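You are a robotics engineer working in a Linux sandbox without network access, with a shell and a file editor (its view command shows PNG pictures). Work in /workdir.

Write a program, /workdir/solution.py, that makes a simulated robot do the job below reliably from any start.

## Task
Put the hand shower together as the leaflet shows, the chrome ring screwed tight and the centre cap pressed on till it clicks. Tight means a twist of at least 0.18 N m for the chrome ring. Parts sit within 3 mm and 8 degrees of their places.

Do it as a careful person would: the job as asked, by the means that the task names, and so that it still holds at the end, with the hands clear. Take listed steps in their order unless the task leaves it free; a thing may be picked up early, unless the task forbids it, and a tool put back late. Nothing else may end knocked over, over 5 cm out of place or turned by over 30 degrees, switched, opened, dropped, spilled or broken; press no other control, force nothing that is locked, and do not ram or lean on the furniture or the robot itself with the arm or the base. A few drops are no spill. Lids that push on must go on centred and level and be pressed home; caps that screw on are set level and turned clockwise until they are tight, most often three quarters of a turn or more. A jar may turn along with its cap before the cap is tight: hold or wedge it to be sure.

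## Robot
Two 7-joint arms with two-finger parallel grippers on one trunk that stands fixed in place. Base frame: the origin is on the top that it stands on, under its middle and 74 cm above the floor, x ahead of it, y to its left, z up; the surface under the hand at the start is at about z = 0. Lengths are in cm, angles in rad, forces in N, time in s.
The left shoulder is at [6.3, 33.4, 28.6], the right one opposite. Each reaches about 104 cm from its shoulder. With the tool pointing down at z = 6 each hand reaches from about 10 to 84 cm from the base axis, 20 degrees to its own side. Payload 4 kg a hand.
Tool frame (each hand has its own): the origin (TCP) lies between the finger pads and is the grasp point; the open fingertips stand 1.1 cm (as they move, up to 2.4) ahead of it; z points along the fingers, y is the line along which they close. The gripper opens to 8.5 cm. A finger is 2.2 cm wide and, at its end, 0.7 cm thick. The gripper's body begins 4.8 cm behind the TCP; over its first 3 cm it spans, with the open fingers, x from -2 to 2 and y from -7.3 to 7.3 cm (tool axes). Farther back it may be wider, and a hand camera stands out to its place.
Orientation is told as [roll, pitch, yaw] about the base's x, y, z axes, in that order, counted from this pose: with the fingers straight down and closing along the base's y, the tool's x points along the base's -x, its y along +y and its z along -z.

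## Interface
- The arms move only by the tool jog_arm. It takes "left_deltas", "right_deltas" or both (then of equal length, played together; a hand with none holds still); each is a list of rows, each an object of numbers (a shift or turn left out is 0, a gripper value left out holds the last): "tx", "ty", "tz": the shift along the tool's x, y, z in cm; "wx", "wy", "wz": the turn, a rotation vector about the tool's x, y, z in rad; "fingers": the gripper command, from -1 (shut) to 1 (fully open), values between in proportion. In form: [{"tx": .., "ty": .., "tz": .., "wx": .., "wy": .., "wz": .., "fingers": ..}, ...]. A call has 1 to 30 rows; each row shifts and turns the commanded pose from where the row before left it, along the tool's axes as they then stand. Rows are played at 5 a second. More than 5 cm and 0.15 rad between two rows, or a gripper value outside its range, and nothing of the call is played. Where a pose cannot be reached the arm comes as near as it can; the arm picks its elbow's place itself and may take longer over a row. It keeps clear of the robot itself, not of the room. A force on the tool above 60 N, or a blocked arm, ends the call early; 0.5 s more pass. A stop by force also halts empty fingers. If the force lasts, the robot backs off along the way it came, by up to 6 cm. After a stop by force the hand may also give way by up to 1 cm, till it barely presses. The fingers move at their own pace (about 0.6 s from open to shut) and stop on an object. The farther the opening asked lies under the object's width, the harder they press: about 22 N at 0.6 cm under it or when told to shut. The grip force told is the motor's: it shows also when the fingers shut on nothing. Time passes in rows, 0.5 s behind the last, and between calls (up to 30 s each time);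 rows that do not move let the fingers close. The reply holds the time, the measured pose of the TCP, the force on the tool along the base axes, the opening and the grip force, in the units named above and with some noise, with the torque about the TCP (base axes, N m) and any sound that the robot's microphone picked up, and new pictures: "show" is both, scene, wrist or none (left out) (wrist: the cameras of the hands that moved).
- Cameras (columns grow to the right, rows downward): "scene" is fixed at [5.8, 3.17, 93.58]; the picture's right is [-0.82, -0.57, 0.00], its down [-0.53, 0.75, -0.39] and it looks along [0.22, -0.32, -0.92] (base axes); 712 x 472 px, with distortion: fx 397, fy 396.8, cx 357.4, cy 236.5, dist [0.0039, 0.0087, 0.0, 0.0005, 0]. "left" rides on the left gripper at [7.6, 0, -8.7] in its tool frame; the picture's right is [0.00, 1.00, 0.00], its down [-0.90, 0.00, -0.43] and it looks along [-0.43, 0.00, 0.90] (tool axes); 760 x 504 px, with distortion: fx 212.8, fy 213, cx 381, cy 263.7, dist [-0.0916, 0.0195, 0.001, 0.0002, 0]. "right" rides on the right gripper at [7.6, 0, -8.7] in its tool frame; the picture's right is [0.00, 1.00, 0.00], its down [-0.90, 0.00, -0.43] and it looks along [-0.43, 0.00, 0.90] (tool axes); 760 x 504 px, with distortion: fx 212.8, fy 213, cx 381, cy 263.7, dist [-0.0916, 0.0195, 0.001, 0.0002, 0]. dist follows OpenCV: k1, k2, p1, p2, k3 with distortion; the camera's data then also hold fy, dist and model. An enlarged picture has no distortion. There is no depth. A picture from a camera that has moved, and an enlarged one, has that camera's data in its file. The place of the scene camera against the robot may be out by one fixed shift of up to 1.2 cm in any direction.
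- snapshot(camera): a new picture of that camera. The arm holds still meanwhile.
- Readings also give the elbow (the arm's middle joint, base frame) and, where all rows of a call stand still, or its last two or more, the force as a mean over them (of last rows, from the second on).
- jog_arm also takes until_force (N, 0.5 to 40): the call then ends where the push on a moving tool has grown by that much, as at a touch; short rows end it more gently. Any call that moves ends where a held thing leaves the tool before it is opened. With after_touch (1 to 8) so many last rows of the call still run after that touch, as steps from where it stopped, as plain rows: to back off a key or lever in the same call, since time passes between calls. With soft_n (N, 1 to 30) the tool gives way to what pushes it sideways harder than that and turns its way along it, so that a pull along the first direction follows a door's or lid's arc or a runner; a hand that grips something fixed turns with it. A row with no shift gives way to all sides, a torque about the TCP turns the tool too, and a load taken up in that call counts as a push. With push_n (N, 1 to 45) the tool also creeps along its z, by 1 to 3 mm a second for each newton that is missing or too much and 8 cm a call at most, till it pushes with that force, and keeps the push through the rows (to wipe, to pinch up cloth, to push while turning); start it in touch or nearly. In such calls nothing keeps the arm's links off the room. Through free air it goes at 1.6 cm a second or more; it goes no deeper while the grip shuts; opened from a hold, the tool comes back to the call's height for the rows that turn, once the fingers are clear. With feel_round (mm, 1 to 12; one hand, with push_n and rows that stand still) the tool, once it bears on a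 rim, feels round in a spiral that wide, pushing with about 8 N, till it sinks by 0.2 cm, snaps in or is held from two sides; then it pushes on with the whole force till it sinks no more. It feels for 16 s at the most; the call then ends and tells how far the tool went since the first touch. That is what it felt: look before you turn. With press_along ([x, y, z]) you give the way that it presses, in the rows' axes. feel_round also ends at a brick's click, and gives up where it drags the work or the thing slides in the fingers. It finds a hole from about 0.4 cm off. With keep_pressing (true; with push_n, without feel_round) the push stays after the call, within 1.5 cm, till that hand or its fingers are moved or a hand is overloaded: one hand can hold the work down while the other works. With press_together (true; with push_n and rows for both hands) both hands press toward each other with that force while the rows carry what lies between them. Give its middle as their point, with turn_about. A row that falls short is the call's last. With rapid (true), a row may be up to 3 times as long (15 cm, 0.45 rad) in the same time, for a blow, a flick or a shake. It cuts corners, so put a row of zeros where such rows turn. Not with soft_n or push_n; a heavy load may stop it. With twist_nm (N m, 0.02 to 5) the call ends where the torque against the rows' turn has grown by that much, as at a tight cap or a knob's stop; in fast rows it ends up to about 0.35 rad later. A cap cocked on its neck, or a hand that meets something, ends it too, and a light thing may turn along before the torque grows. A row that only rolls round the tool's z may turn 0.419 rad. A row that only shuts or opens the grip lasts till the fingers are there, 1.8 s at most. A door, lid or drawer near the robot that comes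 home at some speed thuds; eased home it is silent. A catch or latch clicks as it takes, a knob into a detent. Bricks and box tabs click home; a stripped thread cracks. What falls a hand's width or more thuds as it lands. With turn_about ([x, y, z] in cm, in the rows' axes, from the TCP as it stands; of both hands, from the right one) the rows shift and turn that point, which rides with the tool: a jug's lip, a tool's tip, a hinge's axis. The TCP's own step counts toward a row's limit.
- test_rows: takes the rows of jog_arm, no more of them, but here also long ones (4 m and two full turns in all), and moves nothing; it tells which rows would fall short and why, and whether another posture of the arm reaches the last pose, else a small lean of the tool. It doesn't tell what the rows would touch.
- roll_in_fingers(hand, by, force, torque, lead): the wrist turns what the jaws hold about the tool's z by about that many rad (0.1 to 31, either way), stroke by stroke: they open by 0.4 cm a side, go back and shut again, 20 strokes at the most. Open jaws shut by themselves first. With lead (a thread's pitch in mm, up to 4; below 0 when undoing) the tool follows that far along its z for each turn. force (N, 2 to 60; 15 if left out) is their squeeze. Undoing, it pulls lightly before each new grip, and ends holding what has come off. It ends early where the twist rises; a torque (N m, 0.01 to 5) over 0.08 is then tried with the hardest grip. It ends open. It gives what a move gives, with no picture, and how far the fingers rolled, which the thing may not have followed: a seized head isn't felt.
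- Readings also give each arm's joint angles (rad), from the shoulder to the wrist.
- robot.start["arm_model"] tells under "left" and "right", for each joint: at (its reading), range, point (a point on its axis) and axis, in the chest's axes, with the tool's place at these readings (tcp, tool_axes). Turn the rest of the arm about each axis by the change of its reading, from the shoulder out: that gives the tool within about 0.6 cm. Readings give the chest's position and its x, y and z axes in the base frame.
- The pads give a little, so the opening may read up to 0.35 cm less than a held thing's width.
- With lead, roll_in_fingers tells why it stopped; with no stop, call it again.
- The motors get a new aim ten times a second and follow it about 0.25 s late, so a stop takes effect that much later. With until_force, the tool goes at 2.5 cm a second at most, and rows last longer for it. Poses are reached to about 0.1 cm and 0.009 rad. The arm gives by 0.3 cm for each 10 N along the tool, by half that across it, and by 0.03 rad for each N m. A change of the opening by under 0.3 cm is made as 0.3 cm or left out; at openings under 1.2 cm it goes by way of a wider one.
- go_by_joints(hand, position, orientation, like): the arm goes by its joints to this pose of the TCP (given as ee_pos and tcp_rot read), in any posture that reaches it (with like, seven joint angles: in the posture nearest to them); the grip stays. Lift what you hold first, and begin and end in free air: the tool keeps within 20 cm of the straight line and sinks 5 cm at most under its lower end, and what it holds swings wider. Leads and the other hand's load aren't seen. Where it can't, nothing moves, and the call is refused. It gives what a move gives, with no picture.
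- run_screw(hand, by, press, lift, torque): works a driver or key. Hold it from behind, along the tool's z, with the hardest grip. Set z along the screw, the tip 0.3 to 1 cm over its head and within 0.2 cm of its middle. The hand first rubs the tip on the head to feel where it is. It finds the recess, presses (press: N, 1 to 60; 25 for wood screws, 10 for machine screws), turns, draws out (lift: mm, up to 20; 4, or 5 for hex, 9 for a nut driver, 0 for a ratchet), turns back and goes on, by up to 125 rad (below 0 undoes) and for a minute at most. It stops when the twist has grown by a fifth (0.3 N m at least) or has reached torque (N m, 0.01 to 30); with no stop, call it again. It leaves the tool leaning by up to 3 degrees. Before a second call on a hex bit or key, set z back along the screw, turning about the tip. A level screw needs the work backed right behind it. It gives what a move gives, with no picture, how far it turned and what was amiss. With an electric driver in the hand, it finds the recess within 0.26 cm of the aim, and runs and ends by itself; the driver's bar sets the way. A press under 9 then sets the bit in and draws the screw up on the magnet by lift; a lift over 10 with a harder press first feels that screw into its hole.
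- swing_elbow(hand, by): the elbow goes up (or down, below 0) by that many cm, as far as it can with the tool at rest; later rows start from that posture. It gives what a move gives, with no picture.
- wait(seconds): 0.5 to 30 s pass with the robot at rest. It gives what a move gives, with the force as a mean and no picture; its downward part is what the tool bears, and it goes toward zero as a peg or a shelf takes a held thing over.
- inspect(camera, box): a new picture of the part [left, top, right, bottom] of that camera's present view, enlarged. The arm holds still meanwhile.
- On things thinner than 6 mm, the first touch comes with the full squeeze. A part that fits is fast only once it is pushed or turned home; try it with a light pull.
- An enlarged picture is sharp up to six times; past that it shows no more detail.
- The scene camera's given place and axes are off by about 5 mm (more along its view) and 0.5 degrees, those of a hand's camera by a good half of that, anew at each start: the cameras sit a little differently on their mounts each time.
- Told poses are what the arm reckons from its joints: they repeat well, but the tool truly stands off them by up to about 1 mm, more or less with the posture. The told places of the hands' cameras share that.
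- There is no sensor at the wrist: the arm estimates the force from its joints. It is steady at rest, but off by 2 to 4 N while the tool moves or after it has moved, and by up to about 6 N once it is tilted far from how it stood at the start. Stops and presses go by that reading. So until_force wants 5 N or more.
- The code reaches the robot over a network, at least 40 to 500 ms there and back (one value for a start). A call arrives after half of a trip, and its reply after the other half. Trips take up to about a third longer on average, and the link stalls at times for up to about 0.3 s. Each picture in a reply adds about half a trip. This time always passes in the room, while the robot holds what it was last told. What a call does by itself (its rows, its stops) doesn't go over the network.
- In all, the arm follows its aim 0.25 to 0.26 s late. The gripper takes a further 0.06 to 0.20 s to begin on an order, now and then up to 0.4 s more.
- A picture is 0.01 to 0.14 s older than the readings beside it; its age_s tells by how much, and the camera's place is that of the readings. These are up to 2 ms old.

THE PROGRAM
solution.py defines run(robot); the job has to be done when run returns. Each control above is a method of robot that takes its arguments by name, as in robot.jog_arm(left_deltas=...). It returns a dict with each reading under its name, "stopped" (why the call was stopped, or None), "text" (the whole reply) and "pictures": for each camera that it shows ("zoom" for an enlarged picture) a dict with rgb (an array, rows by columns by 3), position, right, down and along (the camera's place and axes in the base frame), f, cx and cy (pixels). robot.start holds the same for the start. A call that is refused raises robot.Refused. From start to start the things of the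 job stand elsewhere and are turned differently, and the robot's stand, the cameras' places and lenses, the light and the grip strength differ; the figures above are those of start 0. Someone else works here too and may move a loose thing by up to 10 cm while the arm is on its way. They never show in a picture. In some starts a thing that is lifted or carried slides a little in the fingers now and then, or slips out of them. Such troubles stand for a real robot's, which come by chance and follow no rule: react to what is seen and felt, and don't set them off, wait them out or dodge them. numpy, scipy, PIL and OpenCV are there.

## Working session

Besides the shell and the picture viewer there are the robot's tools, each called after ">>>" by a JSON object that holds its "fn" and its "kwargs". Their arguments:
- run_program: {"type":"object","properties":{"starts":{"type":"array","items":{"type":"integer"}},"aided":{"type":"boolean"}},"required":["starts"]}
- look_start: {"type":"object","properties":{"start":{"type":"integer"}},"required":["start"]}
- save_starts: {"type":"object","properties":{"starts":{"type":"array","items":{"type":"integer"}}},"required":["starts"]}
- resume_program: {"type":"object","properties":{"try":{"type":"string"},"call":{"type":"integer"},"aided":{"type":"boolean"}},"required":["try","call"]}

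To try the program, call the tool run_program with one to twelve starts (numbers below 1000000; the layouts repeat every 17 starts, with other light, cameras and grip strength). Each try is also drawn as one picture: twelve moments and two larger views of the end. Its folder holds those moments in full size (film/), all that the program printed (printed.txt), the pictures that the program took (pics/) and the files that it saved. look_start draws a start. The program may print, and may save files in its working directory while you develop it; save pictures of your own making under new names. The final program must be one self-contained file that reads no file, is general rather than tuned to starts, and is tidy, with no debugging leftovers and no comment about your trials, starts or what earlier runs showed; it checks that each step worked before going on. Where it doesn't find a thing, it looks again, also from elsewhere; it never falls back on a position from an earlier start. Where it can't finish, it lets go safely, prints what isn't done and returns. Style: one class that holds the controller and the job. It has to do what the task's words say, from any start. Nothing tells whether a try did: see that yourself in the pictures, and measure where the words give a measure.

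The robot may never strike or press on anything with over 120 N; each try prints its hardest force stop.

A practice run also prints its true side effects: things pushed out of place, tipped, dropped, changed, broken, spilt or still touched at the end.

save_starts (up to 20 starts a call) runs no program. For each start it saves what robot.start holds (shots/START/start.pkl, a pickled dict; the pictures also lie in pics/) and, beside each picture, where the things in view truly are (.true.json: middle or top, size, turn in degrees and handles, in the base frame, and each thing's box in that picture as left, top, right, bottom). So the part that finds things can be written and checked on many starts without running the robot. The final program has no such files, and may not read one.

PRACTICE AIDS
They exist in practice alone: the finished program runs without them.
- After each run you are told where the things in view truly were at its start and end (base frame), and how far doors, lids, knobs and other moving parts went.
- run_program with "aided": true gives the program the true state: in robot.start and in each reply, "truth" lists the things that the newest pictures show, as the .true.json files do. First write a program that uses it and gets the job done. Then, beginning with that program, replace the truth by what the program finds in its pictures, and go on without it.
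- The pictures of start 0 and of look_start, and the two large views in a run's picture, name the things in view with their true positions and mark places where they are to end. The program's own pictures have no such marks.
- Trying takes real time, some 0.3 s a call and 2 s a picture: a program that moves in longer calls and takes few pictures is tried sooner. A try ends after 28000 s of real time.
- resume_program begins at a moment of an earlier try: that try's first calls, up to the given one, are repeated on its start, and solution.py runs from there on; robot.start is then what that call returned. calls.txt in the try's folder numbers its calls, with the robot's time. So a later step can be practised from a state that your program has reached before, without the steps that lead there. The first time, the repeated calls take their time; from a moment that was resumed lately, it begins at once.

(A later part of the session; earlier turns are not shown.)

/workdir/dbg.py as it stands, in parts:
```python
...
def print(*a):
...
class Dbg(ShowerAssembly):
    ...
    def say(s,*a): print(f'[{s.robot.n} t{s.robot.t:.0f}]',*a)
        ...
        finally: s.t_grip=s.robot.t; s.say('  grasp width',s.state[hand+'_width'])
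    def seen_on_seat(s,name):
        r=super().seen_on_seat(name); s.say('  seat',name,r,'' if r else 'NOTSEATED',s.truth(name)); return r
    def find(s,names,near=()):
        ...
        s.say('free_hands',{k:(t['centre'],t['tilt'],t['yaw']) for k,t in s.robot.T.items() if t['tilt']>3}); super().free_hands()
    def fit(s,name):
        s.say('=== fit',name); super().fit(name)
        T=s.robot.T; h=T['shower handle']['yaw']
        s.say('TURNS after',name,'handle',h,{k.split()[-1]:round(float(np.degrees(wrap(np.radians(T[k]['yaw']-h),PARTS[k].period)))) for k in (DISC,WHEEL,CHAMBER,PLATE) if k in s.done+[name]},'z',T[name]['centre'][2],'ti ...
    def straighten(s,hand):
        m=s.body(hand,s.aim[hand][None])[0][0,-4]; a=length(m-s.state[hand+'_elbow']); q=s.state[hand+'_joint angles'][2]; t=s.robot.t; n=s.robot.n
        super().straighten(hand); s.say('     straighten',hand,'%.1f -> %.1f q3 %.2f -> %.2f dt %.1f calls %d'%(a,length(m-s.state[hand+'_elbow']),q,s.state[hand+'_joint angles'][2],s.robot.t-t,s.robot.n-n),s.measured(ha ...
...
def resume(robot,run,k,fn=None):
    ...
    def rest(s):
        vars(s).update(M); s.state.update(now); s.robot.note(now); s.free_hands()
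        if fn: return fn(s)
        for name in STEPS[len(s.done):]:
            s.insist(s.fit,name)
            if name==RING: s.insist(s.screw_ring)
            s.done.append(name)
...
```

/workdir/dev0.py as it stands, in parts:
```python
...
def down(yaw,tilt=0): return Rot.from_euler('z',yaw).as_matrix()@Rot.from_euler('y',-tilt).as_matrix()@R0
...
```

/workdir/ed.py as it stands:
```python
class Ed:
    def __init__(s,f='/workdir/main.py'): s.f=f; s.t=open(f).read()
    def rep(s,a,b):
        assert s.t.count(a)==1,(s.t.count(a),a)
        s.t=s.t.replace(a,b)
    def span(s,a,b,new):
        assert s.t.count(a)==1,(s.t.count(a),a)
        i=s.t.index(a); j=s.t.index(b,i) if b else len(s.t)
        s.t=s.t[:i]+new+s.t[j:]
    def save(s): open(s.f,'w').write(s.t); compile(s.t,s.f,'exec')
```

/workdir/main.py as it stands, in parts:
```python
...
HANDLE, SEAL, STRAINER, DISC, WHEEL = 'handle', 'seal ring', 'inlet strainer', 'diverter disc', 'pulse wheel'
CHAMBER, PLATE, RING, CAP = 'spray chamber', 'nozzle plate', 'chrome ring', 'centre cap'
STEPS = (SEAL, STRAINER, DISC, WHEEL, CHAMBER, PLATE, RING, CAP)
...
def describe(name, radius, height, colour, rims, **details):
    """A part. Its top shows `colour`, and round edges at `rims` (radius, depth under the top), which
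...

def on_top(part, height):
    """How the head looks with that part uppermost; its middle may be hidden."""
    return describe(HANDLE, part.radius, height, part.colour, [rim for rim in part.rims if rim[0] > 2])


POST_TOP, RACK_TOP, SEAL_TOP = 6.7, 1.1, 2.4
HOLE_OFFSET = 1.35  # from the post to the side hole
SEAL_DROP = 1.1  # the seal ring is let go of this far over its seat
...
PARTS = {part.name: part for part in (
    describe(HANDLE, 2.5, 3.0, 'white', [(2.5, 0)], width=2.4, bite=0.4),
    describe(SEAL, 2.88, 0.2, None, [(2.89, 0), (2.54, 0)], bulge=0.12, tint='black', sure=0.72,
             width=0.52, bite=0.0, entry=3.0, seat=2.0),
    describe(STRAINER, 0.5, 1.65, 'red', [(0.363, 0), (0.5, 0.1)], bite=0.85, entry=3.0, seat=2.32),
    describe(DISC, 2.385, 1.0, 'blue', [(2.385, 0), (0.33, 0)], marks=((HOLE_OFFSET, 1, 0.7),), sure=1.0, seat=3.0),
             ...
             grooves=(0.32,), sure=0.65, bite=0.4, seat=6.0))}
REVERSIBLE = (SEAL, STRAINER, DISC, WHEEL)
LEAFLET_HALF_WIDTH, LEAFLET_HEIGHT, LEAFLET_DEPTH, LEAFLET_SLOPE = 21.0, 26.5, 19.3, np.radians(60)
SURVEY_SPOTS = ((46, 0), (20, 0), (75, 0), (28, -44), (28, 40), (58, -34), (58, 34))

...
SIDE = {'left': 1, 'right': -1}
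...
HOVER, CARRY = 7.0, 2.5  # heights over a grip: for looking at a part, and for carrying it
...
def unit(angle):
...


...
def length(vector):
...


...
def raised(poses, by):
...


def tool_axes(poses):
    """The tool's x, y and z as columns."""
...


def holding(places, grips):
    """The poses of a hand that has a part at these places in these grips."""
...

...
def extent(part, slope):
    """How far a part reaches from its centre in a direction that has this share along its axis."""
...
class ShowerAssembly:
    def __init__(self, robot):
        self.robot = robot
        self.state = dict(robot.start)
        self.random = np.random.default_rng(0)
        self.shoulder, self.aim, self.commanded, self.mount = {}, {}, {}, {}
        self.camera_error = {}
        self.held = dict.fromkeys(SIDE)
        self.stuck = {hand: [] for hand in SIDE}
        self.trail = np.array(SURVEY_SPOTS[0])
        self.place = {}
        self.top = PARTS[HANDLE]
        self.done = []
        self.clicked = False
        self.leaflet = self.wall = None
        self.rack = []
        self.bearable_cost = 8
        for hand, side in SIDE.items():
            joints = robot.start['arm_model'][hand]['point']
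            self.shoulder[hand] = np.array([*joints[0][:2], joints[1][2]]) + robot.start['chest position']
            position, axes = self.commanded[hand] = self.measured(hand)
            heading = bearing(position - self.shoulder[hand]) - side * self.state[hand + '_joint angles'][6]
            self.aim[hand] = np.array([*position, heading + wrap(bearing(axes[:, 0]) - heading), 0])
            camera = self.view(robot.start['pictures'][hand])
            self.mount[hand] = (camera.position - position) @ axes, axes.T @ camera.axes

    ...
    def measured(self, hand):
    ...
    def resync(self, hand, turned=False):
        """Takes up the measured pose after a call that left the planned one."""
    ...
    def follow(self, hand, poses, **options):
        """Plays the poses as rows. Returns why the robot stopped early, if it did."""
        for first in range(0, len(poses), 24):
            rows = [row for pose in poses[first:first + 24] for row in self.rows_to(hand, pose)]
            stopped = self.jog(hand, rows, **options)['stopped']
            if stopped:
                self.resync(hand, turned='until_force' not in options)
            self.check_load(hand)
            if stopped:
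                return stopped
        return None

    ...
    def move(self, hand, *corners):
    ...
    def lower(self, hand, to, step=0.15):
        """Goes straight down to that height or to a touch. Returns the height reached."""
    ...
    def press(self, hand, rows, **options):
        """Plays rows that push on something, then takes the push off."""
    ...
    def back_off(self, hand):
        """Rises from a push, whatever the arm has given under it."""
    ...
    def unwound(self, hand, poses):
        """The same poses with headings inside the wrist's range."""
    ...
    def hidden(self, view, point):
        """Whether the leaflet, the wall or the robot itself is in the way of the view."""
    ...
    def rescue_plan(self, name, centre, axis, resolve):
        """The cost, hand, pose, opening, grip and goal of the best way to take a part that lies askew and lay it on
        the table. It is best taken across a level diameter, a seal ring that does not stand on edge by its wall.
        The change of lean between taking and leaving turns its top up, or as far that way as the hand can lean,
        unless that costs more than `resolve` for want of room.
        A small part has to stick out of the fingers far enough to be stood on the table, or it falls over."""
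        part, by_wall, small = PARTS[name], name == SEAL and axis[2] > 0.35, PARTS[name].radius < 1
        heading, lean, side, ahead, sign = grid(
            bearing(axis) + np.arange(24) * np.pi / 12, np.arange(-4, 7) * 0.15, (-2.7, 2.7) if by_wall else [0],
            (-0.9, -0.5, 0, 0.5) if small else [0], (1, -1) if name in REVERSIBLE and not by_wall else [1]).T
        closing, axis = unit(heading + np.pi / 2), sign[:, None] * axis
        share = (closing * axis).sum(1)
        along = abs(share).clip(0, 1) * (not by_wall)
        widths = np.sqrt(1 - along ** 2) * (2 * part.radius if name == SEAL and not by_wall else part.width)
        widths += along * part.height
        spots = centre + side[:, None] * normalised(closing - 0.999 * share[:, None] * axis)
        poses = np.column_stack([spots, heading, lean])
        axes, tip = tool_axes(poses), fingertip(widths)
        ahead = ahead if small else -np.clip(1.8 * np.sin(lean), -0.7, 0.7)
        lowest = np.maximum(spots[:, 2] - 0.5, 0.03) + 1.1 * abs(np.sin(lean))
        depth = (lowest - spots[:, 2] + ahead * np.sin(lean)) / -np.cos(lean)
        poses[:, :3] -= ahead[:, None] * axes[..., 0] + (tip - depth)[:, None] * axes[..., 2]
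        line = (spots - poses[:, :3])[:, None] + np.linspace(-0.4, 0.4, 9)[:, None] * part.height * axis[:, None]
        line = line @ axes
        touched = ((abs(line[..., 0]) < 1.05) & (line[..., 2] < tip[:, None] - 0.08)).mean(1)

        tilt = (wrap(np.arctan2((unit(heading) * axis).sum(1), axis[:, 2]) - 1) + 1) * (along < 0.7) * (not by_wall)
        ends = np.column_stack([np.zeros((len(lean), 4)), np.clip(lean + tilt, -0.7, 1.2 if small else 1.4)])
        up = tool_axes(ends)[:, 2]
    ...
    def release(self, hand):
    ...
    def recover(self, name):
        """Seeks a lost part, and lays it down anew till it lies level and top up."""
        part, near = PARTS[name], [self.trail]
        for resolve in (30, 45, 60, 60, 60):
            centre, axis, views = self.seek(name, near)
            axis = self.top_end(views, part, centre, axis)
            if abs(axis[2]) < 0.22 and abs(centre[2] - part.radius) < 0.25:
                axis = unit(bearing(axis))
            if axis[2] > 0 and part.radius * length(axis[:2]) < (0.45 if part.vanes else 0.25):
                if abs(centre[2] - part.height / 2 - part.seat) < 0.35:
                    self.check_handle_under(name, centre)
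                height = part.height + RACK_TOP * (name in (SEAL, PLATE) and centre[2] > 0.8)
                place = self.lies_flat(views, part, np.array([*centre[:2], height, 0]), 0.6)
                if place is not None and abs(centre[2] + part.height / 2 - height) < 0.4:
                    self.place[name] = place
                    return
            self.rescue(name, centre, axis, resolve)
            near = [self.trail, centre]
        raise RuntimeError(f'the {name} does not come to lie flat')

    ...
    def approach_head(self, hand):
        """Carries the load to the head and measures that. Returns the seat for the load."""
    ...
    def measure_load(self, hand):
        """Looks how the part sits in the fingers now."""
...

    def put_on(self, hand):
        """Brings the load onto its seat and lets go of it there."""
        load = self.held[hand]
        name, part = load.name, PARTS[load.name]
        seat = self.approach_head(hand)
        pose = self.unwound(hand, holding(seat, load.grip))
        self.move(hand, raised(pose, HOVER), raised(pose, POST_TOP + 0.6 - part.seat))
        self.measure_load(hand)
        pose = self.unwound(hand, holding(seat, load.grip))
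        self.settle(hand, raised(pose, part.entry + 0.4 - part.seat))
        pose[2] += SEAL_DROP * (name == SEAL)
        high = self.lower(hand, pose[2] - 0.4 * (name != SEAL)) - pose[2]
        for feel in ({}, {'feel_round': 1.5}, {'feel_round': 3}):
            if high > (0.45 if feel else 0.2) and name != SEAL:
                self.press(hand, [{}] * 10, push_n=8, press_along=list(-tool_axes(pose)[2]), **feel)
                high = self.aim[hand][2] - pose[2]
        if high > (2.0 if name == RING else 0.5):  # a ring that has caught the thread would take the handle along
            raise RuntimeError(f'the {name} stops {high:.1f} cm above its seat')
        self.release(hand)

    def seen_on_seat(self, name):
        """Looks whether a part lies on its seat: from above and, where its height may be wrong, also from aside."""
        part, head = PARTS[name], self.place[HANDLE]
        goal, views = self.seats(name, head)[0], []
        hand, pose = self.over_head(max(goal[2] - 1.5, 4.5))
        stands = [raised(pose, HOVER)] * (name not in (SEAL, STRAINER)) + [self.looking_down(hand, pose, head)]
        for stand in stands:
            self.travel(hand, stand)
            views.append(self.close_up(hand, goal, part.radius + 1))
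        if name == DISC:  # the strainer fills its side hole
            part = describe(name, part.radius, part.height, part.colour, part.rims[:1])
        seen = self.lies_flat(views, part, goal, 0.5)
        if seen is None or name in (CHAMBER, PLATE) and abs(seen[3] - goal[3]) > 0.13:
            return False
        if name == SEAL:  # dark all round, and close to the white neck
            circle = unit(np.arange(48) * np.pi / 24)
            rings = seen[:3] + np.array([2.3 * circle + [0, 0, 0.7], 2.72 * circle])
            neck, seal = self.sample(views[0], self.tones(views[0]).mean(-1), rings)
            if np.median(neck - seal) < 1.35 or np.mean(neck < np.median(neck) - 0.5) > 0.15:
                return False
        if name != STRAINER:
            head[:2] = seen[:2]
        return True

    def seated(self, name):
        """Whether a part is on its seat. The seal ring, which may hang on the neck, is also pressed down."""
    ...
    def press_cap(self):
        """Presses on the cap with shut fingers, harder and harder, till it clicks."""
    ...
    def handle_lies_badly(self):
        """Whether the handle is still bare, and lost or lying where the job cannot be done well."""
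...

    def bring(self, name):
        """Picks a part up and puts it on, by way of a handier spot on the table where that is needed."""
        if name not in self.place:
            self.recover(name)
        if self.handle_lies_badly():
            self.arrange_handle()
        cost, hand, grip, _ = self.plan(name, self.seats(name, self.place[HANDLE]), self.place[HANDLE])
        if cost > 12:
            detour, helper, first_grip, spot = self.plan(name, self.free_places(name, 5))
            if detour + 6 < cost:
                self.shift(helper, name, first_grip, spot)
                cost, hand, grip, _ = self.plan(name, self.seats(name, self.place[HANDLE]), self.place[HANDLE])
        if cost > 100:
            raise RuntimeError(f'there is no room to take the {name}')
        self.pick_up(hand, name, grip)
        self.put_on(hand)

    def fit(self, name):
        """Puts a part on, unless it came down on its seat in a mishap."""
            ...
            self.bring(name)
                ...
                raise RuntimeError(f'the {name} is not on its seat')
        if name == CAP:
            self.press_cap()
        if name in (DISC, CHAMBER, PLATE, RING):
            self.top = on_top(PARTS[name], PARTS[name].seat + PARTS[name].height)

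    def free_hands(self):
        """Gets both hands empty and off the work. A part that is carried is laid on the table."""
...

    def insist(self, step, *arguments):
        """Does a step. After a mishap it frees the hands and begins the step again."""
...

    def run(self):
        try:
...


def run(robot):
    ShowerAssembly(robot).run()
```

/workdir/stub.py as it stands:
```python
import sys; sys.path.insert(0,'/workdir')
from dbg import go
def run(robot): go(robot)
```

```bash
cd /workdir && cat > e14.py <<'E'
from ed import Ed
e=Ed()
e.span('def on_top(part, height):','POST_TOP, RACK_TOP, SEAL_TOP =','''def head_with(names):
    """How the head looks with these parts on it; its middle may be hidden."""
    part = PARTS[[HANDLE, *(name for name in names if name in (DISC, CHAMBER, PLATE, RING))][-1]]
    return describe(HANDLE, part.radius, part.seat + part.height, part.colour, [rim for rim in part.rims if rim[0] > 2])


''')
e.rep("REVERSIBLE = (SEAL, STRAINER, DISC, WHEEL)\n","REVERSIBLE = (SEAL, STRAINER, DISC, WHEEL)\nON_POST = (DISC, WHEEL, CHAMBER, PLATE)\n")
e.rep("        self.top = PARTS[HANDLE]\n        self.done = []\n","        self.done = []\n        self.top = head_with(self.done)\n")
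e.rep("self.resync(hand, turned='until_force' not in options)","self.resync(hand, turned='until_force' not in options or np.ptp(poses[:, 3]) > 0.01)")
e.span('    def put_on(self, hand):','    def seen_on_seat(self, name):','''    def line_up(self, hand, seat):
        """Looks at the load once more and brings it to just over where it meets the head, in steps that take out
        what the arm's slack leaves over. Returns the pose that has the load on its seat."""
        load = self.held[hand]
        part, pose = PARTS[load.name], self.unwound(hand, holding(seat, load.grip))
        self.move(hand, raised(pose, HOVER), raised(pose, max(part.entry + 2.2, POST_TOP + 0.6) - part.seat))
        self.measure_load(hand)
        pose = self.unwound(hand, holding(seat, load.grip))
        for height, share in ((1.6, 0.75), (1.1, 0.45), (0.6, 0.3), (0.2, 0)):
            self.move(hand, raised(pose, part.entry + height - part.seat))
            miss = (pose[:3] - self.measured(hand)[0]) * [1, 1, 0]
            self.commanded[hand] = self.commanded[hand][0] - share * miss, self.commanded[hand][1]
        return pose

    def wriggle(self, hand, seat, to, sway=0.0):
        """Lowers the load to that height over its seat, twisting it to and fro and circling by the sway.
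        Returns the height reached."""
        grip, share = self.held[hand].grip, np.arange(1, 25) / 24
        level, places = holding(seat, grip)[2], np.tile(seat, (24, 1))
        places[:, :3] += sway * np.sin(np.pi * share)[:, None] * unit(6 * np.pi * share)
        places[:, 2] += to + (1 - share) * (self.aim[hand][2] - level - to)
        places[:, 3] += 0.14 * np.tile([1, 2, 1, 0, -1, -2, -1, 0], 3)
        self.follow(hand, self.unwound(hand, holding(places, grip)), until_force=10)
        return self.measured(hand)[0][2] - level

    def thread(self, hand):
        """Works the load onto the post, on which it jams easily, and most of the way down.
        Returns the pose that has the load on its seat."""
        name = self.held[hand].name
        top = POST_TOP - PARTS[name].seat
        for _ in range(4):
            seat = self.approach_head(hand)
            pose, high = self.line_up(hand, seat), top
            for sway in (0.15, 0.22):
                if high > top - 0.4:
                    high = self.wriggle(hand, seat, top - 0.6, sway)
            if high < top - 0.25:
                break
            self.back_off(hand)
        else:
            raise RuntimeError(f'the {name} does not go onto the post')
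        for _ in range(4):
            if high > 1.4:
                high = self.wriggle(hand, seat, 1.2)
        self.move(hand, raised(pose, high))
        return pose

    def put_on(self, hand):
        """Brings the load onto its seat and lets go of it there. A part that has caught on the post or on the thread
        is let go of even if it stops early, as it would take the handle along."""
        name = self.held[hand].name
        pose = self.thread(hand) if name in ON_POST else self.line_up(hand, self.approach_head(hand))
        pose[2] += SEAL_DROP * (name == SEAL)
        high = self.lower(hand, pose[2] - 0.4 * (name != SEAL)) - pose[2]
        for feel in ({}, {'feel_round': 1.5}, {'feel_round': 3})[:1 if name in ON_POST else 3]:
            if high > (0.45 if feel else 0.2) and name != SEAL:
                self.press(hand, [{}] * 10, push_n=8, press_along=list(-tool_axes(pose)[2]), **feel)
                high = self.aim[hand][2] - pose[2]
        if high > (2.0 if name == RING else 0.5) and name not in ON_POST:
            raise RuntimeError(f'the {name} stops {high:.1f} cm above its seat')
        self.release(hand)

''')
e.rep("def seen_on_seat(self, name):","def seen_on_seat(self, name, askew=0.13):")
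e.rep("abs(seen[3] - goal[3]) > 0.13:","abs(seen[3] - goal[3]) > askew:")
e.rep("""        lowest = np.maximum(spots[:, 2] - 0.5, 0.03) + 1.1 * abs(np.sin(lean))
""","""        floor = centre[2] - extent(part, axis[0, 2]) + 0.1 if name in (DISC, PLATE) and centre[2] > 1 else 0
        lowest = np.maximum(spots[:, 2] - 0.5, max(floor, 0.03)) + 1.1 * abs(np.sin(lean))
""")
e.rep("""        A small part has to stick out of the fingers far enough to be stood on the table, or it falls over.\"\"\"""",
"""        A small part has to stick out of the fingers far enough to be stood on the table, or it falls over.
        A thin part may lie on one of the same width, which the fingers must not reach.\"\"\"""")
e.rep("""                height = part.height + RACK_TOP * (name in (SEAL, PLATE) and centre[2] > 0.8)
""","""                over_rack = any(length(centre[:2] - spot) < 6 for spot in self.rack)
                height = part.height + RACK_TOP * (name in (SEAL, PLATE) and centre[2] > 0.8 and over_rack)
""")
e.rep("""            self.recover(name)
        if self.handle_lies_badly():
""","""            self.recover(name)
            self.check_last_part()
        if self.handle_lies_badly():
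""")
e.rep('''    def bring(self, name):
''','''    def check_last_part(self):
        """A mishap may have pulled off the part that was put on last; then that step counts as not done."""
        if self.done and self.done[-1] not in (SEAL, RING) and not self.seen_on_seat(self.done[-1], askew=np.pi):
            lost = self.done.pop()
            self.top = head_with(self.done)
            raise RuntimeError(f'the {lost} is no longer on its seat')

    def bring(self, name):
''')
e.span('    def fit(self, name):','    def free_hands(self):','''    def fit_next(self):
        """Puts the next part on, unless it came down on its seat in a mishap. Returns its name."""
        name = STEPS[len(self.done)]
        if name in self.place or self.handle_lies_badly() or not self.seated(name):
            self.bring(name)
            if not self.seated(name):
                raise RuntimeError(f'the {name} is not on its seat')
        if name == CAP:
            self.press_cap()
        self.top = head_with([*self.done, name]) if name != CAP else self.top
        return name

''')
e.span('    def run(self):','\n\ndef run(robot):','''    def assemble(self):
        self.insist(self.survey)
        for hand in SIDE:
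            self.insist(self.calibrate, hand)
        for _ in range(2 * len(STEPS)):
            self.done.append(self.insist(self.fit_next)) if False else None
''')
e.span('    def assemble(self):','\n\ndef run(robot):','''    def assemble(self):
        self.insist(self.survey)
        for hand in SIDE:
            self.insist(self.calibrate, hand)
        for _ in range(2 * len(STEPS)):
            name = self.insist(self.fit_next)
            if name == RING:
                self.insist(self.screw_ring)
            self.done.append(name)
            if name == STEPS[-1]:
                return
        raise RuntimeError('parts keep coming off')

    def run(self):
        try:
            self.assemble()
        except RuntimeError as reason:
            print(f'Giving up: {reason}. Not done: {", ".join(STEPS[len(self.done):])}.')
        with suppress(RuntimeError):
            self.insist(self.free_hands)
''')
e.rep("""        if name == CAP:
            self.press_cap()
        self.top = head_with([*self.done, name]) if name != CAP else self.top
        return name
""","""        if name == CAP:
            self.press_cap()
        self.top = head_with([*self.done, name])
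        return name
""")
e.save()
d=Ed('/workdir/dbg.py')
d.rep("""    def fit(s,name):
        s.say('=== fit',name); super().fit(name)
""","""    def wriggle(s,hand,seat,to,sway=0.0):
        nm=s.held[hand].name; m=s.measured(hand); e0=(m[0]-s.aim[hand][:3])[:2]
        h=super().wriggle(hand,seat,to,sway); s.say('   wriggle',nm.split()[-1],'sway',sway,'to %.2f got %.2f'%(to,h),'miss',e0,s.state[hand+'_ft_force'],'TOUCH' if s.state['stopped'] else ''); return h
    def fit_next(s):
        name=STEPS[len(s.done)]; s.say('=== fit',name); super().fit_next()
""")
d.rep("""'tilt',T[name]['tilt'])
""","""'tilt',T[name]['tilt'])
        return name
""")
d.rep("""    def seen_on_seat(s,name):
        r=super().seen_on_seat(name);""","""    def seen_on_seat(s,name,**k):
        r=super().seen_on_seat(name,**k);""")
d.rep("""        for name in STEPS[len(s.done):]:
            s.insist(s.fit,name)
""","""        while CAP not in s.done:
            name=s.insist(s.fit_next)
""")
d.save()
E
python3 e14.py && awk 'length>120' main.py; grep -n "on_top\|self.fit\b" main.py; tail -50 main.py; cp stub.py solution.py
```

```text
    def free_hands(self):
        """Gets both hands empty and off the work. A part that is carried is laid on the table."""
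        for hand in SIDE:
            load, width = self.held[hand], self.state[hand + '_width']
            if load and (load.name in self.place or width < load.width - 0.3):
                self.held[hand] = None
            if not self.held[hand]:
                self.set_fingers(hand, max(width + 1, 1.25))
            if self.aim[hand][2] < 12:
                self.back_off(hand)
        for hand, load in self.held.items():
            if load:
                goals = self.free_places(load.name, 10)
                self.set_down(hand, goals[self.effort(hand, load.name, holding(goals, load.grip)).argmin()])

    def insist(self, step, *arguments):
        """Does a step. After a mishap it frees the hands and begins the step again."""
        for attempt in range(ATTEMPTS):
            try:
                if attempt:
                    self.free_hands()
                return step(*arguments)
            except Exception as mishap:  # a failed check, a refused call, or a picture or plan that makes no sense
                print(f'Mishap: {mishap}.')
        raise RuntimeError('too many mishaps in one step')

    def assemble(self):
        self.insist(self.survey)
        for hand in SIDE:
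            self.insist(self.calibrate, hand)
        for _ in range(2 * len(STEPS)):
            name = self.insist(self.fit_next)
            if name == RING:
                self.insist(self.screw_ring)
            self.done.append(name)
            if name == STEPS[-1]:
                return
        raise RuntimeError('parts keep coming off')

    def run(self):
        try:
            self.assemble()
        except RuntimeError as reason:
            print(f'Giving up: {reason}. Not done: {", ".join(STEPS[len(self.done):])}.')
        with suppress(RuntimeError):
            self.insist(self.free_hands)


def run(robot):
    ShowerAssembly(robot).run()
```

>>> {"fn": "run_program", "kwargs": {"starts": [142,145,146,150,149,154], "aided": true}}

```text
start 142: the program ran to its end; ended at 836 s after 434 calls; force stops 0; side effects: none; picture: runs/064_start142/film.png
truly, at the start (base frame, cm): shower handle middle [57.6, -1.2, 3.4], turned -168.0 degrees; seal ring middle [19.4, 10.3, 1.3], turned -2.0 degrees; inlet strainer middle [54.2, -19.3, 0.8], turned 145.0 degrees; diverter disc middle [27.8, -7.9, 0.5], turned 174.0 degrees; pulse wheel middle [43.0, -3.2, 0.5], turned 83.0 degrees; spray chamber middle [68.0, 11.4, 0.7], turned -106.0 degrees; nozzle plate middle [27.0, 11.0, 1.4], turned 0.0 degrees; chrome ring middle [83.4, 2.1, 1.8], turned -40.0 degrees; centre cap middle [38.9, -0.2, 0.6], turned 13.0 degrees; leaflet middle [54.8, 28.6, 13.3], turned -3.0 degrees
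truly, at the end (base frame, cm): shower handle middle [59.1, -1.8, 3.4], turned -163.0 degrees; seal ring middle [66.8, 0.7, 2.2], turned 2.0 degrees; inlet strainer middle [68.1, 1.0, 3.1], turned 137.0 degrees; diverter disc middle [66.8, 0.6, 3.5], turned -161.0 degrees; pulse wheel middle [66.8, 0.6, 4.5], turned 63.0 degrees; spray chamber middle [66.8, 0.6, 4.7], turned 22.0 degrees; nozzle plate middle [66.8, 0.6, 5.5], turned 22.0 degrees; chrome ring middle [66.8, 0.6, 4.2], turned -73.0 degrees; centre cap middle [66.8, 0.6, 6.5], turned 11.0 degrees; leaflet middle [54.8, 28.6, 13.3], turned -3.0 degrees

start 145: the program ran to its end; ended at 968 s after 555 calls; force stops 0; side effects: none; picture: runs/064_start145/film.png
truly, at the start (base frame, cm): shower handle middle [24.7, -8.4, 3.4], turned -34.0 degrees; seal ring middle [14.1, 22.6, 1.3], turned -45.0 degrees; inlet strainer middle [36.1, -16.9, 0.8], turned 101.0 degrees; diverter disc middle [30.9, 11.7, 0.5], turned 79.0 degrees; pulse wheel middle [11.9, 13.3, 0.5], turned 86.0 degrees; spray chamber middle [44.5, -4.1, 0.7], turned -74.0 degrees; nozzle plate middle [20.1, 17.2, 1.4], turned -36.0 degrees; chrome ring middle [35.5, 1.0, 1.8], turned -46.0 degrees; centre cap middle [43.6, -21.8, 0.6], turned 145.0 degrees; leaflet middle [49.7, 20.1, 13.3], turned -50.0 degrees
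truly, at the end (base frame, cm): shower handle middle [25.6, -8.1, 3.4], turned -35.0 degrees; seal ring middle [19.0, -3.4, 2.2], turned 38.0 degrees; inlet strainer middle [18.0, -2.6, 3.1], turned 123.0 degrees; diverter disc middle [19.1, -3.4, 3.5], turned -35.0 degrees; pulse wheel middle [19.1, -3.4, 4.5], turned 51.0 degrees; spray chamber middle [19.1, -3.4, 4.7], turned -31.0 degrees; nozzle plate middle [19.1, -3.4, 5.5], turned -40.0 degrees; chrome ring middle [19.0, -3.4, 4.2], turned -56.0 degrees; centre cap middle [19.0, -3.4, 6.5], turned 146.0 degrees; leaflet middle [49.7, 20.1, 13.3], turned -50.0 degrees

start 146: the program ran to its end; ended at 806 s after 508 calls; force stops 0; side effects: none; picture: runs/064_start146/film.png
truly, at the start (base frame, cm): shower handle middle [27.8, -27.2, 3.4], turned 158.0 degrees; seal ring middle [17.7, 19.0, 1.3], turned -47.0 degrees; inlet strainer middle [8.4, 3.0, 0.8], turned 144.0 degrees; diverter disc middle [19.6, 2.7, 0.5], turned 115.0 degrees; pulse wheel middle [44.1, -2.0, 0.5], turned -90.0 degrees; spray chamber middle [31.8, -6.7, 0.7], turned 10.0 degrees; nozzle plate middle [23.3, 13.4, 1.4], turned -45.0 degrees; chrome ring middle [55.8, -16.7, 1.8], turned 27.0 degrees; centre cap middle [50.7, -31.1, 0.6], turned 29.0 degrees; leaflet middle [56.0, 15.5, 13.3], turned -47.0 degrees
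truly, at the end (base frame, cm): shower handle middle [28.2, -27.6, 3.4], turned 158.0 degrees; seal ring middle [35.6, -30.5, 2.2], turned 36.0 degrees; diverter disc middle [35.6, -30.6, 3.5], turned 158.0 degrees; pulse wheel middle [35.6, -30.6, 4.5], turned -106.0 degrees; spray chamber middle [35.6, -30.6, 4.7], turned -25.0 degrees; nozzle plate middle [35.6, -30.6, 5.5], turned 162.0 degrees; chrome ring middle [35.6, -30.6, 4.2], turned 54.0 degrees; centre cap middle [35.6, -30.6, 6.5], turned -38.0 degrees; leaflet middle [56.0, 15.5, 13.3], turned -47.0 degrees

start 150: the program ran to its end; ended at 905 s after 487 calls; force stops 0; side effects: none; picture: runs/064_start150/film.png
truly, at the start (base frame, cm): shower handle middle [36.7, -12.5, 3.4], turned -53.0 degrees; seal ring middle [21.1, 14.7, 1.3], turned -45.0 degrees; inlet strainer middle [33.3, -20.4, 0.8], turned -1.0 degrees; diverter disc middle [32.0, 6.3, 0.5], turned -85.0 degrees; pulse wheel middle [18.1, -18.6, 0.5], turned 174.0 degrees; spray chamber middle [52.9, -13.2, 0.7], turned -137.0 degrees; nozzle plate middle [26.9, 10.2, 1.4], turned -42.0 degrees; chrome ring middle [41.1, 2.0, 1.8], turned 20.0 degrees; centre cap middle [51.9, -27.2, 0.6], turned 164.0 degrees; leaflet middle [52.1, 17.0, 13.3], turned -51.0 degrees
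truly, at the end (base frame, cm): shower handle middle [37.4, -13.0, 3.4], turned -49.0 degrees; seal ring middle [32.1, -6.9, 2.2], turned -48.0 degrees; inlet strainer middle [31.2, -5.9, 3.1], turned 125.0 degrees; diverter disc middle [32.1, -6.9, 3.5], turned -45.0 degrees; pulse wheel middle [32.1, -6.9, 4.5], turned 178.0 degrees; spray chamber middle [32.1, -6.9, 4.7], turned 135.0 degrees; nozzle plate middle [32.1, -6.9, 5.5], turned -47.0 degrees; chrome ring middle [32.1, -6.9, 4.2], turned 11.0 degrees; centre cap middle [32.1, -6.9, 6.5], turned 180.0 degrees; leaflet middle [52.1, 17.0, 13.3], turned -51.0 degrees

start 149: the program ran to its end; ended at 679 s after 476 calls; force stops 0; side effects: none; picture: runs/064_start149/film.png
truly, at the start (base frame, cm): shower handle middle [32.7, 10.8, 3.4], turned -117.0 degrees; seal ring middle [79.7, -10.9, 1.3], turned 180.0 degrees; inlet strainer middle [57.5, -0.5, 0.8], turned 127.0 degrees; diverter disc middle [72.4, 9.5, 0.5], turned -131.0 degrees; pulse wheel middle [81.6, -0.3, 0.5], turned -172.0 degrees; spray chamber middle [56.5, -11.4, 0.7], turned -104.0 degrees; nozzle plate middle [73.0, -11.0, 1.4], turned 180.0 degrees; chrome ring middle [48.8, 5.2, 1.8], turned 110.0 degrees; centre cap middle [21.0, -2.1, 0.6], turned 99.0 degrees; leaflet middle [66.8, -31.0, 13.3], turned -165.0 degrees
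truly, at the end (base frame, cm): shower handle middle [33.0, 11.5, 3.4], turned -118.0 degrees; seal ring middle [36.8, 18.6, 2.2], turned -99.0 degrees; inlet strainer middle [37.4, 19.7, 3.1], turned 164.0 degrees; diverter disc middle [36.8, 18.6, 3.5], turned -116.0 degrees; spray chamber middle [36.8, 18.6, 4.7], turned -119.0 degrees; nozzle plate middle [36.8, 18.6, 5.5], turned -119.0 degrees; chrome ring middle [36.8, 18.6, 4.2], turned 104.0 degrees; centre cap middle [36.8, 18.6, 6.5], turned 101.0 degrees

start 154: the program ran to its end; ended at 675 s after 449 calls; force stops 0; side effects: none; picture: runs/064_start154/film.png
truly, at the start (base frame, cm): shower handle middle [44.1, -10.8, 3.4], turned -165.0 degrees; seal ring middle [46.0, 16.0, 1.3], turned -90.0 degrees; inlet strainer middle [55.3, 9.0, 0.8], turned -61.0 degrees; diverter disc middle [26.3, 23.2, 0.5], turned -17.0 degrees; pulse wheel middle [37.8, -1.3, 0.5], turned 162.0 degrees; spray chamber middle [27.7, -25.8, 0.7], turned 46.0 degrees; nozzle plate middle [45.5, 8.4, 1.4], turned -90.0 degrees; chrome ring middle [44.0, -34.0, 1.8], turned -101.0 degrees; centre cap middle [22.1, -7.9, 0.6], turned -167.0 degrees; leaflet middle [67.7, -13.7, 13.3], turned -90.0 degrees
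truly, at the end (base frame, cm): shower handle middle [44.6, -10.4, 3.4], turned -163.0 degrees; seal ring middle [52.3, -8.0, 2.2], turned -91.0 degrees; diverter disc middle [52.3, -8.0, 3.5], turned -158.0 degrees; pulse wheel middle [52.3, -8.0, 4.5], turned 155.0 degrees; spray chamber middle [52.3, -8.0, 4.7], turned 24.0 degrees; nozzle plate middle [52.3, -8.0, 5.5], turned -156.0 degrees; chrome ring middle [52.3, -8.0, 4.2], turned -80.0 degrees; centre cap middle [52.3, -8.0, 6.5], turned -163.0 degrees; leaflet middle [67.7, -13.7, 13.3], turned -90.0 degrees
```

```bash
cd /workdir && python3 rep3.py 064; for k in 142 145 146 150 149 154; do echo == $k; grep -h "wriggle\|press 8\|TURNS after n" runs/064_start$k/dbg.txt | sed 's/\[[0-9]* t[0-9]*\]//; s/  */ /g' | cut -c1-125; done
```

```text
142 [434 t836] T[2, 1, 5, 5]
145 [555 t968] fingers missed the seal ring. grasp:1149; diverter disc slip. check_load:1195; chrome ring slip. check_load:1195; T[0, -4, 4, -5]
146 [508 t806] nozzle plate is not on its seat. fit_next:1522; R(plate t1 c8); T[0, 6, -3, 4]
149 [476 t679] T[2, 0, -1, -1]
150 [487 t905] seal ring slip. check_load:1195; inlet strainer slip. check_load:1195; R(strainer t90 c8); R(strainer t90 c3); T[4, 2, 4, 2]
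154 [449 t675] seal ring slip. check_load:1195; inlet strainer no longer under the fingers. take:1167; T[5, 3, 7, 7]
== 142
 press 8 [67.23 0.75 6.31 0.2 0. ] [-1.3, 1.4, 8.2] [-0.28, 0.0, 0.04] 0.99
 press 8 [67.3 0.82 6.26 0.2 0. ] [-2.2, -0.7, 11.3] [-0.21, -0.02, -0.12] 0.99
 press 8 [66.85 1.05 5.46 0.2 0. ] [0.0, 2.2, 1.1] [-0.3, -0.14, -0.03] 0.99
 wriggle disc sway 0.15 to 3.10 got 3.03 miss [-0. -0.03] [0.1, -0.8, -1.2] 
 wriggle disc sway 0.0 to 1.20 got 1.15 miss [ 0.02 -0.04] [-0.5, -0.2, -1.0] 
 wriggle wheel sway 0.15 to 2.10 got 2.10 miss [-0.05 0.02] [0.2, 0.2, 0.1] 
 wriggle wheel sway 0.0 to 1.20 got 1.12 miss [0.04 0.06] [-1.5, -0.3, -0.9] 
 wriggle chamber sway 0.15 to 2.10 got 2.13 miss [-0.03 0.03] [-1.0, 0.5, 0.7] 
 wriggle chamber sway 0.0 to 1.20 got 1.19 miss [-0.05 0.07] [-1.3, -0.7, -0.5] 
 wriggle plate sway 0.15 to 0.80 got 0.93 miss [ 0.03 -0.05] [-0.9, 2.5, 1.7] 
 TURNS after nozzle plate handle -166.0 {'disc': 1, 'wheel': 4, 'chamber': 3, 'plate': 3} z 5.6 tilt 0
 press 8 [66.72 0.48 9.42 0.75 0. ] [-3.9, 0.7, 7.4] [-0.17, -0.16, -0.07] 1.57
 press 8 [66.77 0.55 8.9 0.75 0. ] [-3.7, 2.1, 10.0] [-0.36, -0.23, 0.0] 1.57
== 145
 wriggle disc sway 0.15 to 3.10 got 3.11 miss [-0.04 -0.03] [-0.6, -1.8, -0.3] 
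 wriggle disc sway 0.0 to 1.20 got 1.17 miss [0.02 0.03] [-0.9, -1.1, 0.7] 
 wriggle wheel sway 0.15 to 2.10 got 2.14 miss [0.02 0. ] [-0.4, -1.7, 1.4] 
 wriggle wheel sway 0.0 to 1.20 got 1.18 miss [-0.03 0.02] [-0.2, -0.9, -0.4] 
 wriggle chamber sway 0.15 to 2.10 got 2.17 miss [0.04 0.06] [-0.4, -1.1, 1.4] 
 wriggle chamber sway 0.0 to 1.20 got 1.25 miss [-0.04 -0.01] [-0.6, -1.8, 0.4] 
 wriggle plate sway 0.15 to 0.80 got 0.89 miss [-0.03 0. ] [-0.7, -1.7, 2.2] 
 TURNS after nozzle plate handle -36.0 {'disc': 1, 'wheel': 2, 'chamber': 7, 'plate': 1} z 5.6 tilt 0
 press 8 [19.07 -3.42 8.83 0.19 0. ] [-2.1, -2.3, 8.9] [0.1, -0.02, -0.01] 1.61
== 146
 press 8 [ 36.96 -30.96 6.48 -0.39 -0.15] [-0.3, 0.6, 9.3] [-0.17, 0.61, 0.13] 0.99
 press 8 [ 36.73 -30.96 5.73 -0.39 -0.15] [-0.3, 0.3, -0.2] [-0.18, 0.31, 0.16] 0.99
 wriggle disc sway 0.15 to 3.10 got 3.20 miss [ 0. -0.03] [0.2, -0.8, -0.5] 
 wriggle disc sway 0.0 to 1.20 got 1.29 miss [ 0.03 -0.08] [0.6, 0.9, 0.4] 
 wriggle wheel sway 0.15 to 2.10 got 2.15 miss [ 0.02 -0.06] [-0.5, 1.0, 0.3] 
 wriggle wheel sway 0.0 to 1.20 got 1.24 miss [ 0.03 -0.05] [0.2, -0.8, -0.5] 
 wriggle chamber sway 0.15 to 2.10 got 2.18 miss [-0.01 0. ] [1.8, 0.0, 0.1] 
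 wriggle chamber sway 0.0 to 1.20 got 1.24 miss [-0.05 0.02] [0.2, -1.5, -1.2] 
 wriggle plate sway 0.15 to 0.80 got 0.90 miss [0.03 0.03] [2.0, 0.7, -1.2] 
 wriggle plate sway 0.15 to 0.80 got 1.17 miss [0.01 0.01] [-0.3, 0.9, 1.1] TOUCH
 wriggle plate sway 0.22 to 0.80 got 0.71 miss [0. 0.] [-0.5, 0.8, -1.6] 
 TURNS after nozzle plate handle 157.0 {'disc': 0, 'wheel': 3, 'chamber': 0, 'plate': 2} z 5.6 tilt 0
 press 8 [ 35.61 -30.66 8.84 -1.15 0. ] [-1.1, 1.2, 7.0] [-0.14, 0.33, 0.2] 1.61
== 150
 press 8 [31.31 -5.33 6.37 -0.94 0. ] [-1.5, 2.2, 7.9] [-0.02, -0.07, 0.04] 0.99
 press 8 [31.09 -5.21 5.64 -0.94 0. ] [-0.4, 0.9, 0.7] [0.01, -0.2, 0.04] 0.96
 wriggle disc sway 0.15 to 3.10 got 3.16 miss [ 0.03 -0. ] [0.4, 0.2, 0.3] 
 wriggle disc sway 0.0 to 1.20 got 1.31 miss [-0.01 0.04] [-0.9, -0.2, -0.8] 
 wriggle wheel sway 0.15 to 2.10 got 2.16 miss [-0.04 0.01] [-0.3, -0.2, -0.7] 
 wriggle wheel sway 0.0 to 1.20 got 1.19 miss [-0.05 0.01] [-0.9, 0.6, -0.7] 
 wriggle chamber sway 0.15 to 2.10 got 2.12 miss [ 0. -0.01] [-0.5, 0.3, -2.1] 
 wriggle chamber sway 0.0 to 1.20 got 1.17 miss [-0.02 -0.02] [0.4, 0.7, 0.2] 
 wriggle plate sway 0.15 to 0.80 got 0.84 miss [0.06 0.04] [0.0, 0.2, -1.6] 
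 TURNS after nozzle plate handle -51.0 {'disc': 6, 'wheel': 3, 'chamber': 4, 'plate': 4} z 5.6 tilt 0
 press 8 [32.18 -6.88 8.76 0.19 0. ] [0.7, -2.1, 7.1] [-0.04, 0.33, 0.21] 1.55
== 149
 press 8 [36.94 19.46 5.55 1.12 0. ] [0.4, -1.6, 7.5] [-0.01, 0.21, 0.05] 1.0
 wriggle disc sway 0.15 to 3.10 got 3.24 miss [ 0.01 -0.07] [-0.3, 2.9, -0.9] 
 wriggle disc sway 0.0 to 1.20 got 1.30 miss [-0.02 -0.06] [1.3, 3.5, -1.4] 
 wriggle wheel sway 0.15 to 2.10 got 2.17 miss [ 0.04 -0.03] [1.2, 1.0, 0.8] 
 wriggle wheel sway 0.0 to 1.20 got 1.19 miss [0.05 0.03] [0.0, 0.4, 0.1] 
 wriggle chamber sway 0.15 to 2.10 got 2.18 miss [-0.03 0.01] [2.0, 0.0, 0.4] 
 wriggle chamber sway 0.0 to 1.20 got 1.26 miss [-0.01 0. ] [1.4, -0.3, -1.4] 
 wriggle plate sway 0.15 to 0.80 got 0.78 miss [-0.03 0.02] [1.3, -0.4, 1.1] 
 TURNS after nozzle plate handle -118.0 {'disc': 2, 'wheel': 0, 'chamber': 0, 'plate': 0} z 5.6 tilt 0
 press 8 [36.85 18.71 8.8 1.09 0. ] [0.0, -2.8, 9.3] [-0.4, 0.36, -0.01] 1.56
== 154
 press 8 [53.13 -8.12 5.62 0.26 0. ] [-2.0, 2.2, 8.0] [-0.17, 0.06, -0.01] 0.99
 wriggle disc sway 0.15 to 3.10 got 3.18 miss [-0. 0.06] [-0.3, -1.1, 0.2] 
 wriggle disc sway 0.0 to 1.20 got 1.24 miss [-0.01 0.04] [-0.3, 0.0, 0.4] 
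 wriggle wheel sway 0.15 to 2.10 got 2.14 miss [0.05 0.05] [0.5, 0.0, 0.8] 
 wriggle wheel sway 0.0 to 1.20 got 1.11 miss [0.06 0.05] [0.6, -0.5, -0.1] 
 wriggle chamber sway 0.15 to 2.10 got 2.19 miss [ 0.03 -0. ] [0.4, 0.6, -0.3] 
 wriggle chamber sway 0.0 to 1.20 got 1.17 miss [ 0.03 -0.06] [-0.7, 0.9, 0.3] 
 wriggle plate sway 0.15 to 0.80 got 0.84 miss [ 0.02 -0.01] [-0.8, 1.4, 0.4] 
 TURNS after nozzle plate handle -163.0 {'disc': -2, 'wheel': 1, 'chamber': 0, 'plate': 0} z 5.6 tilt 0
 press 8 [52.15 -7.84 8.8 -1.25 0. ] [-0.7, 3.0, 7.7] [-0.44, 0.05, -0.14] 1.58
```

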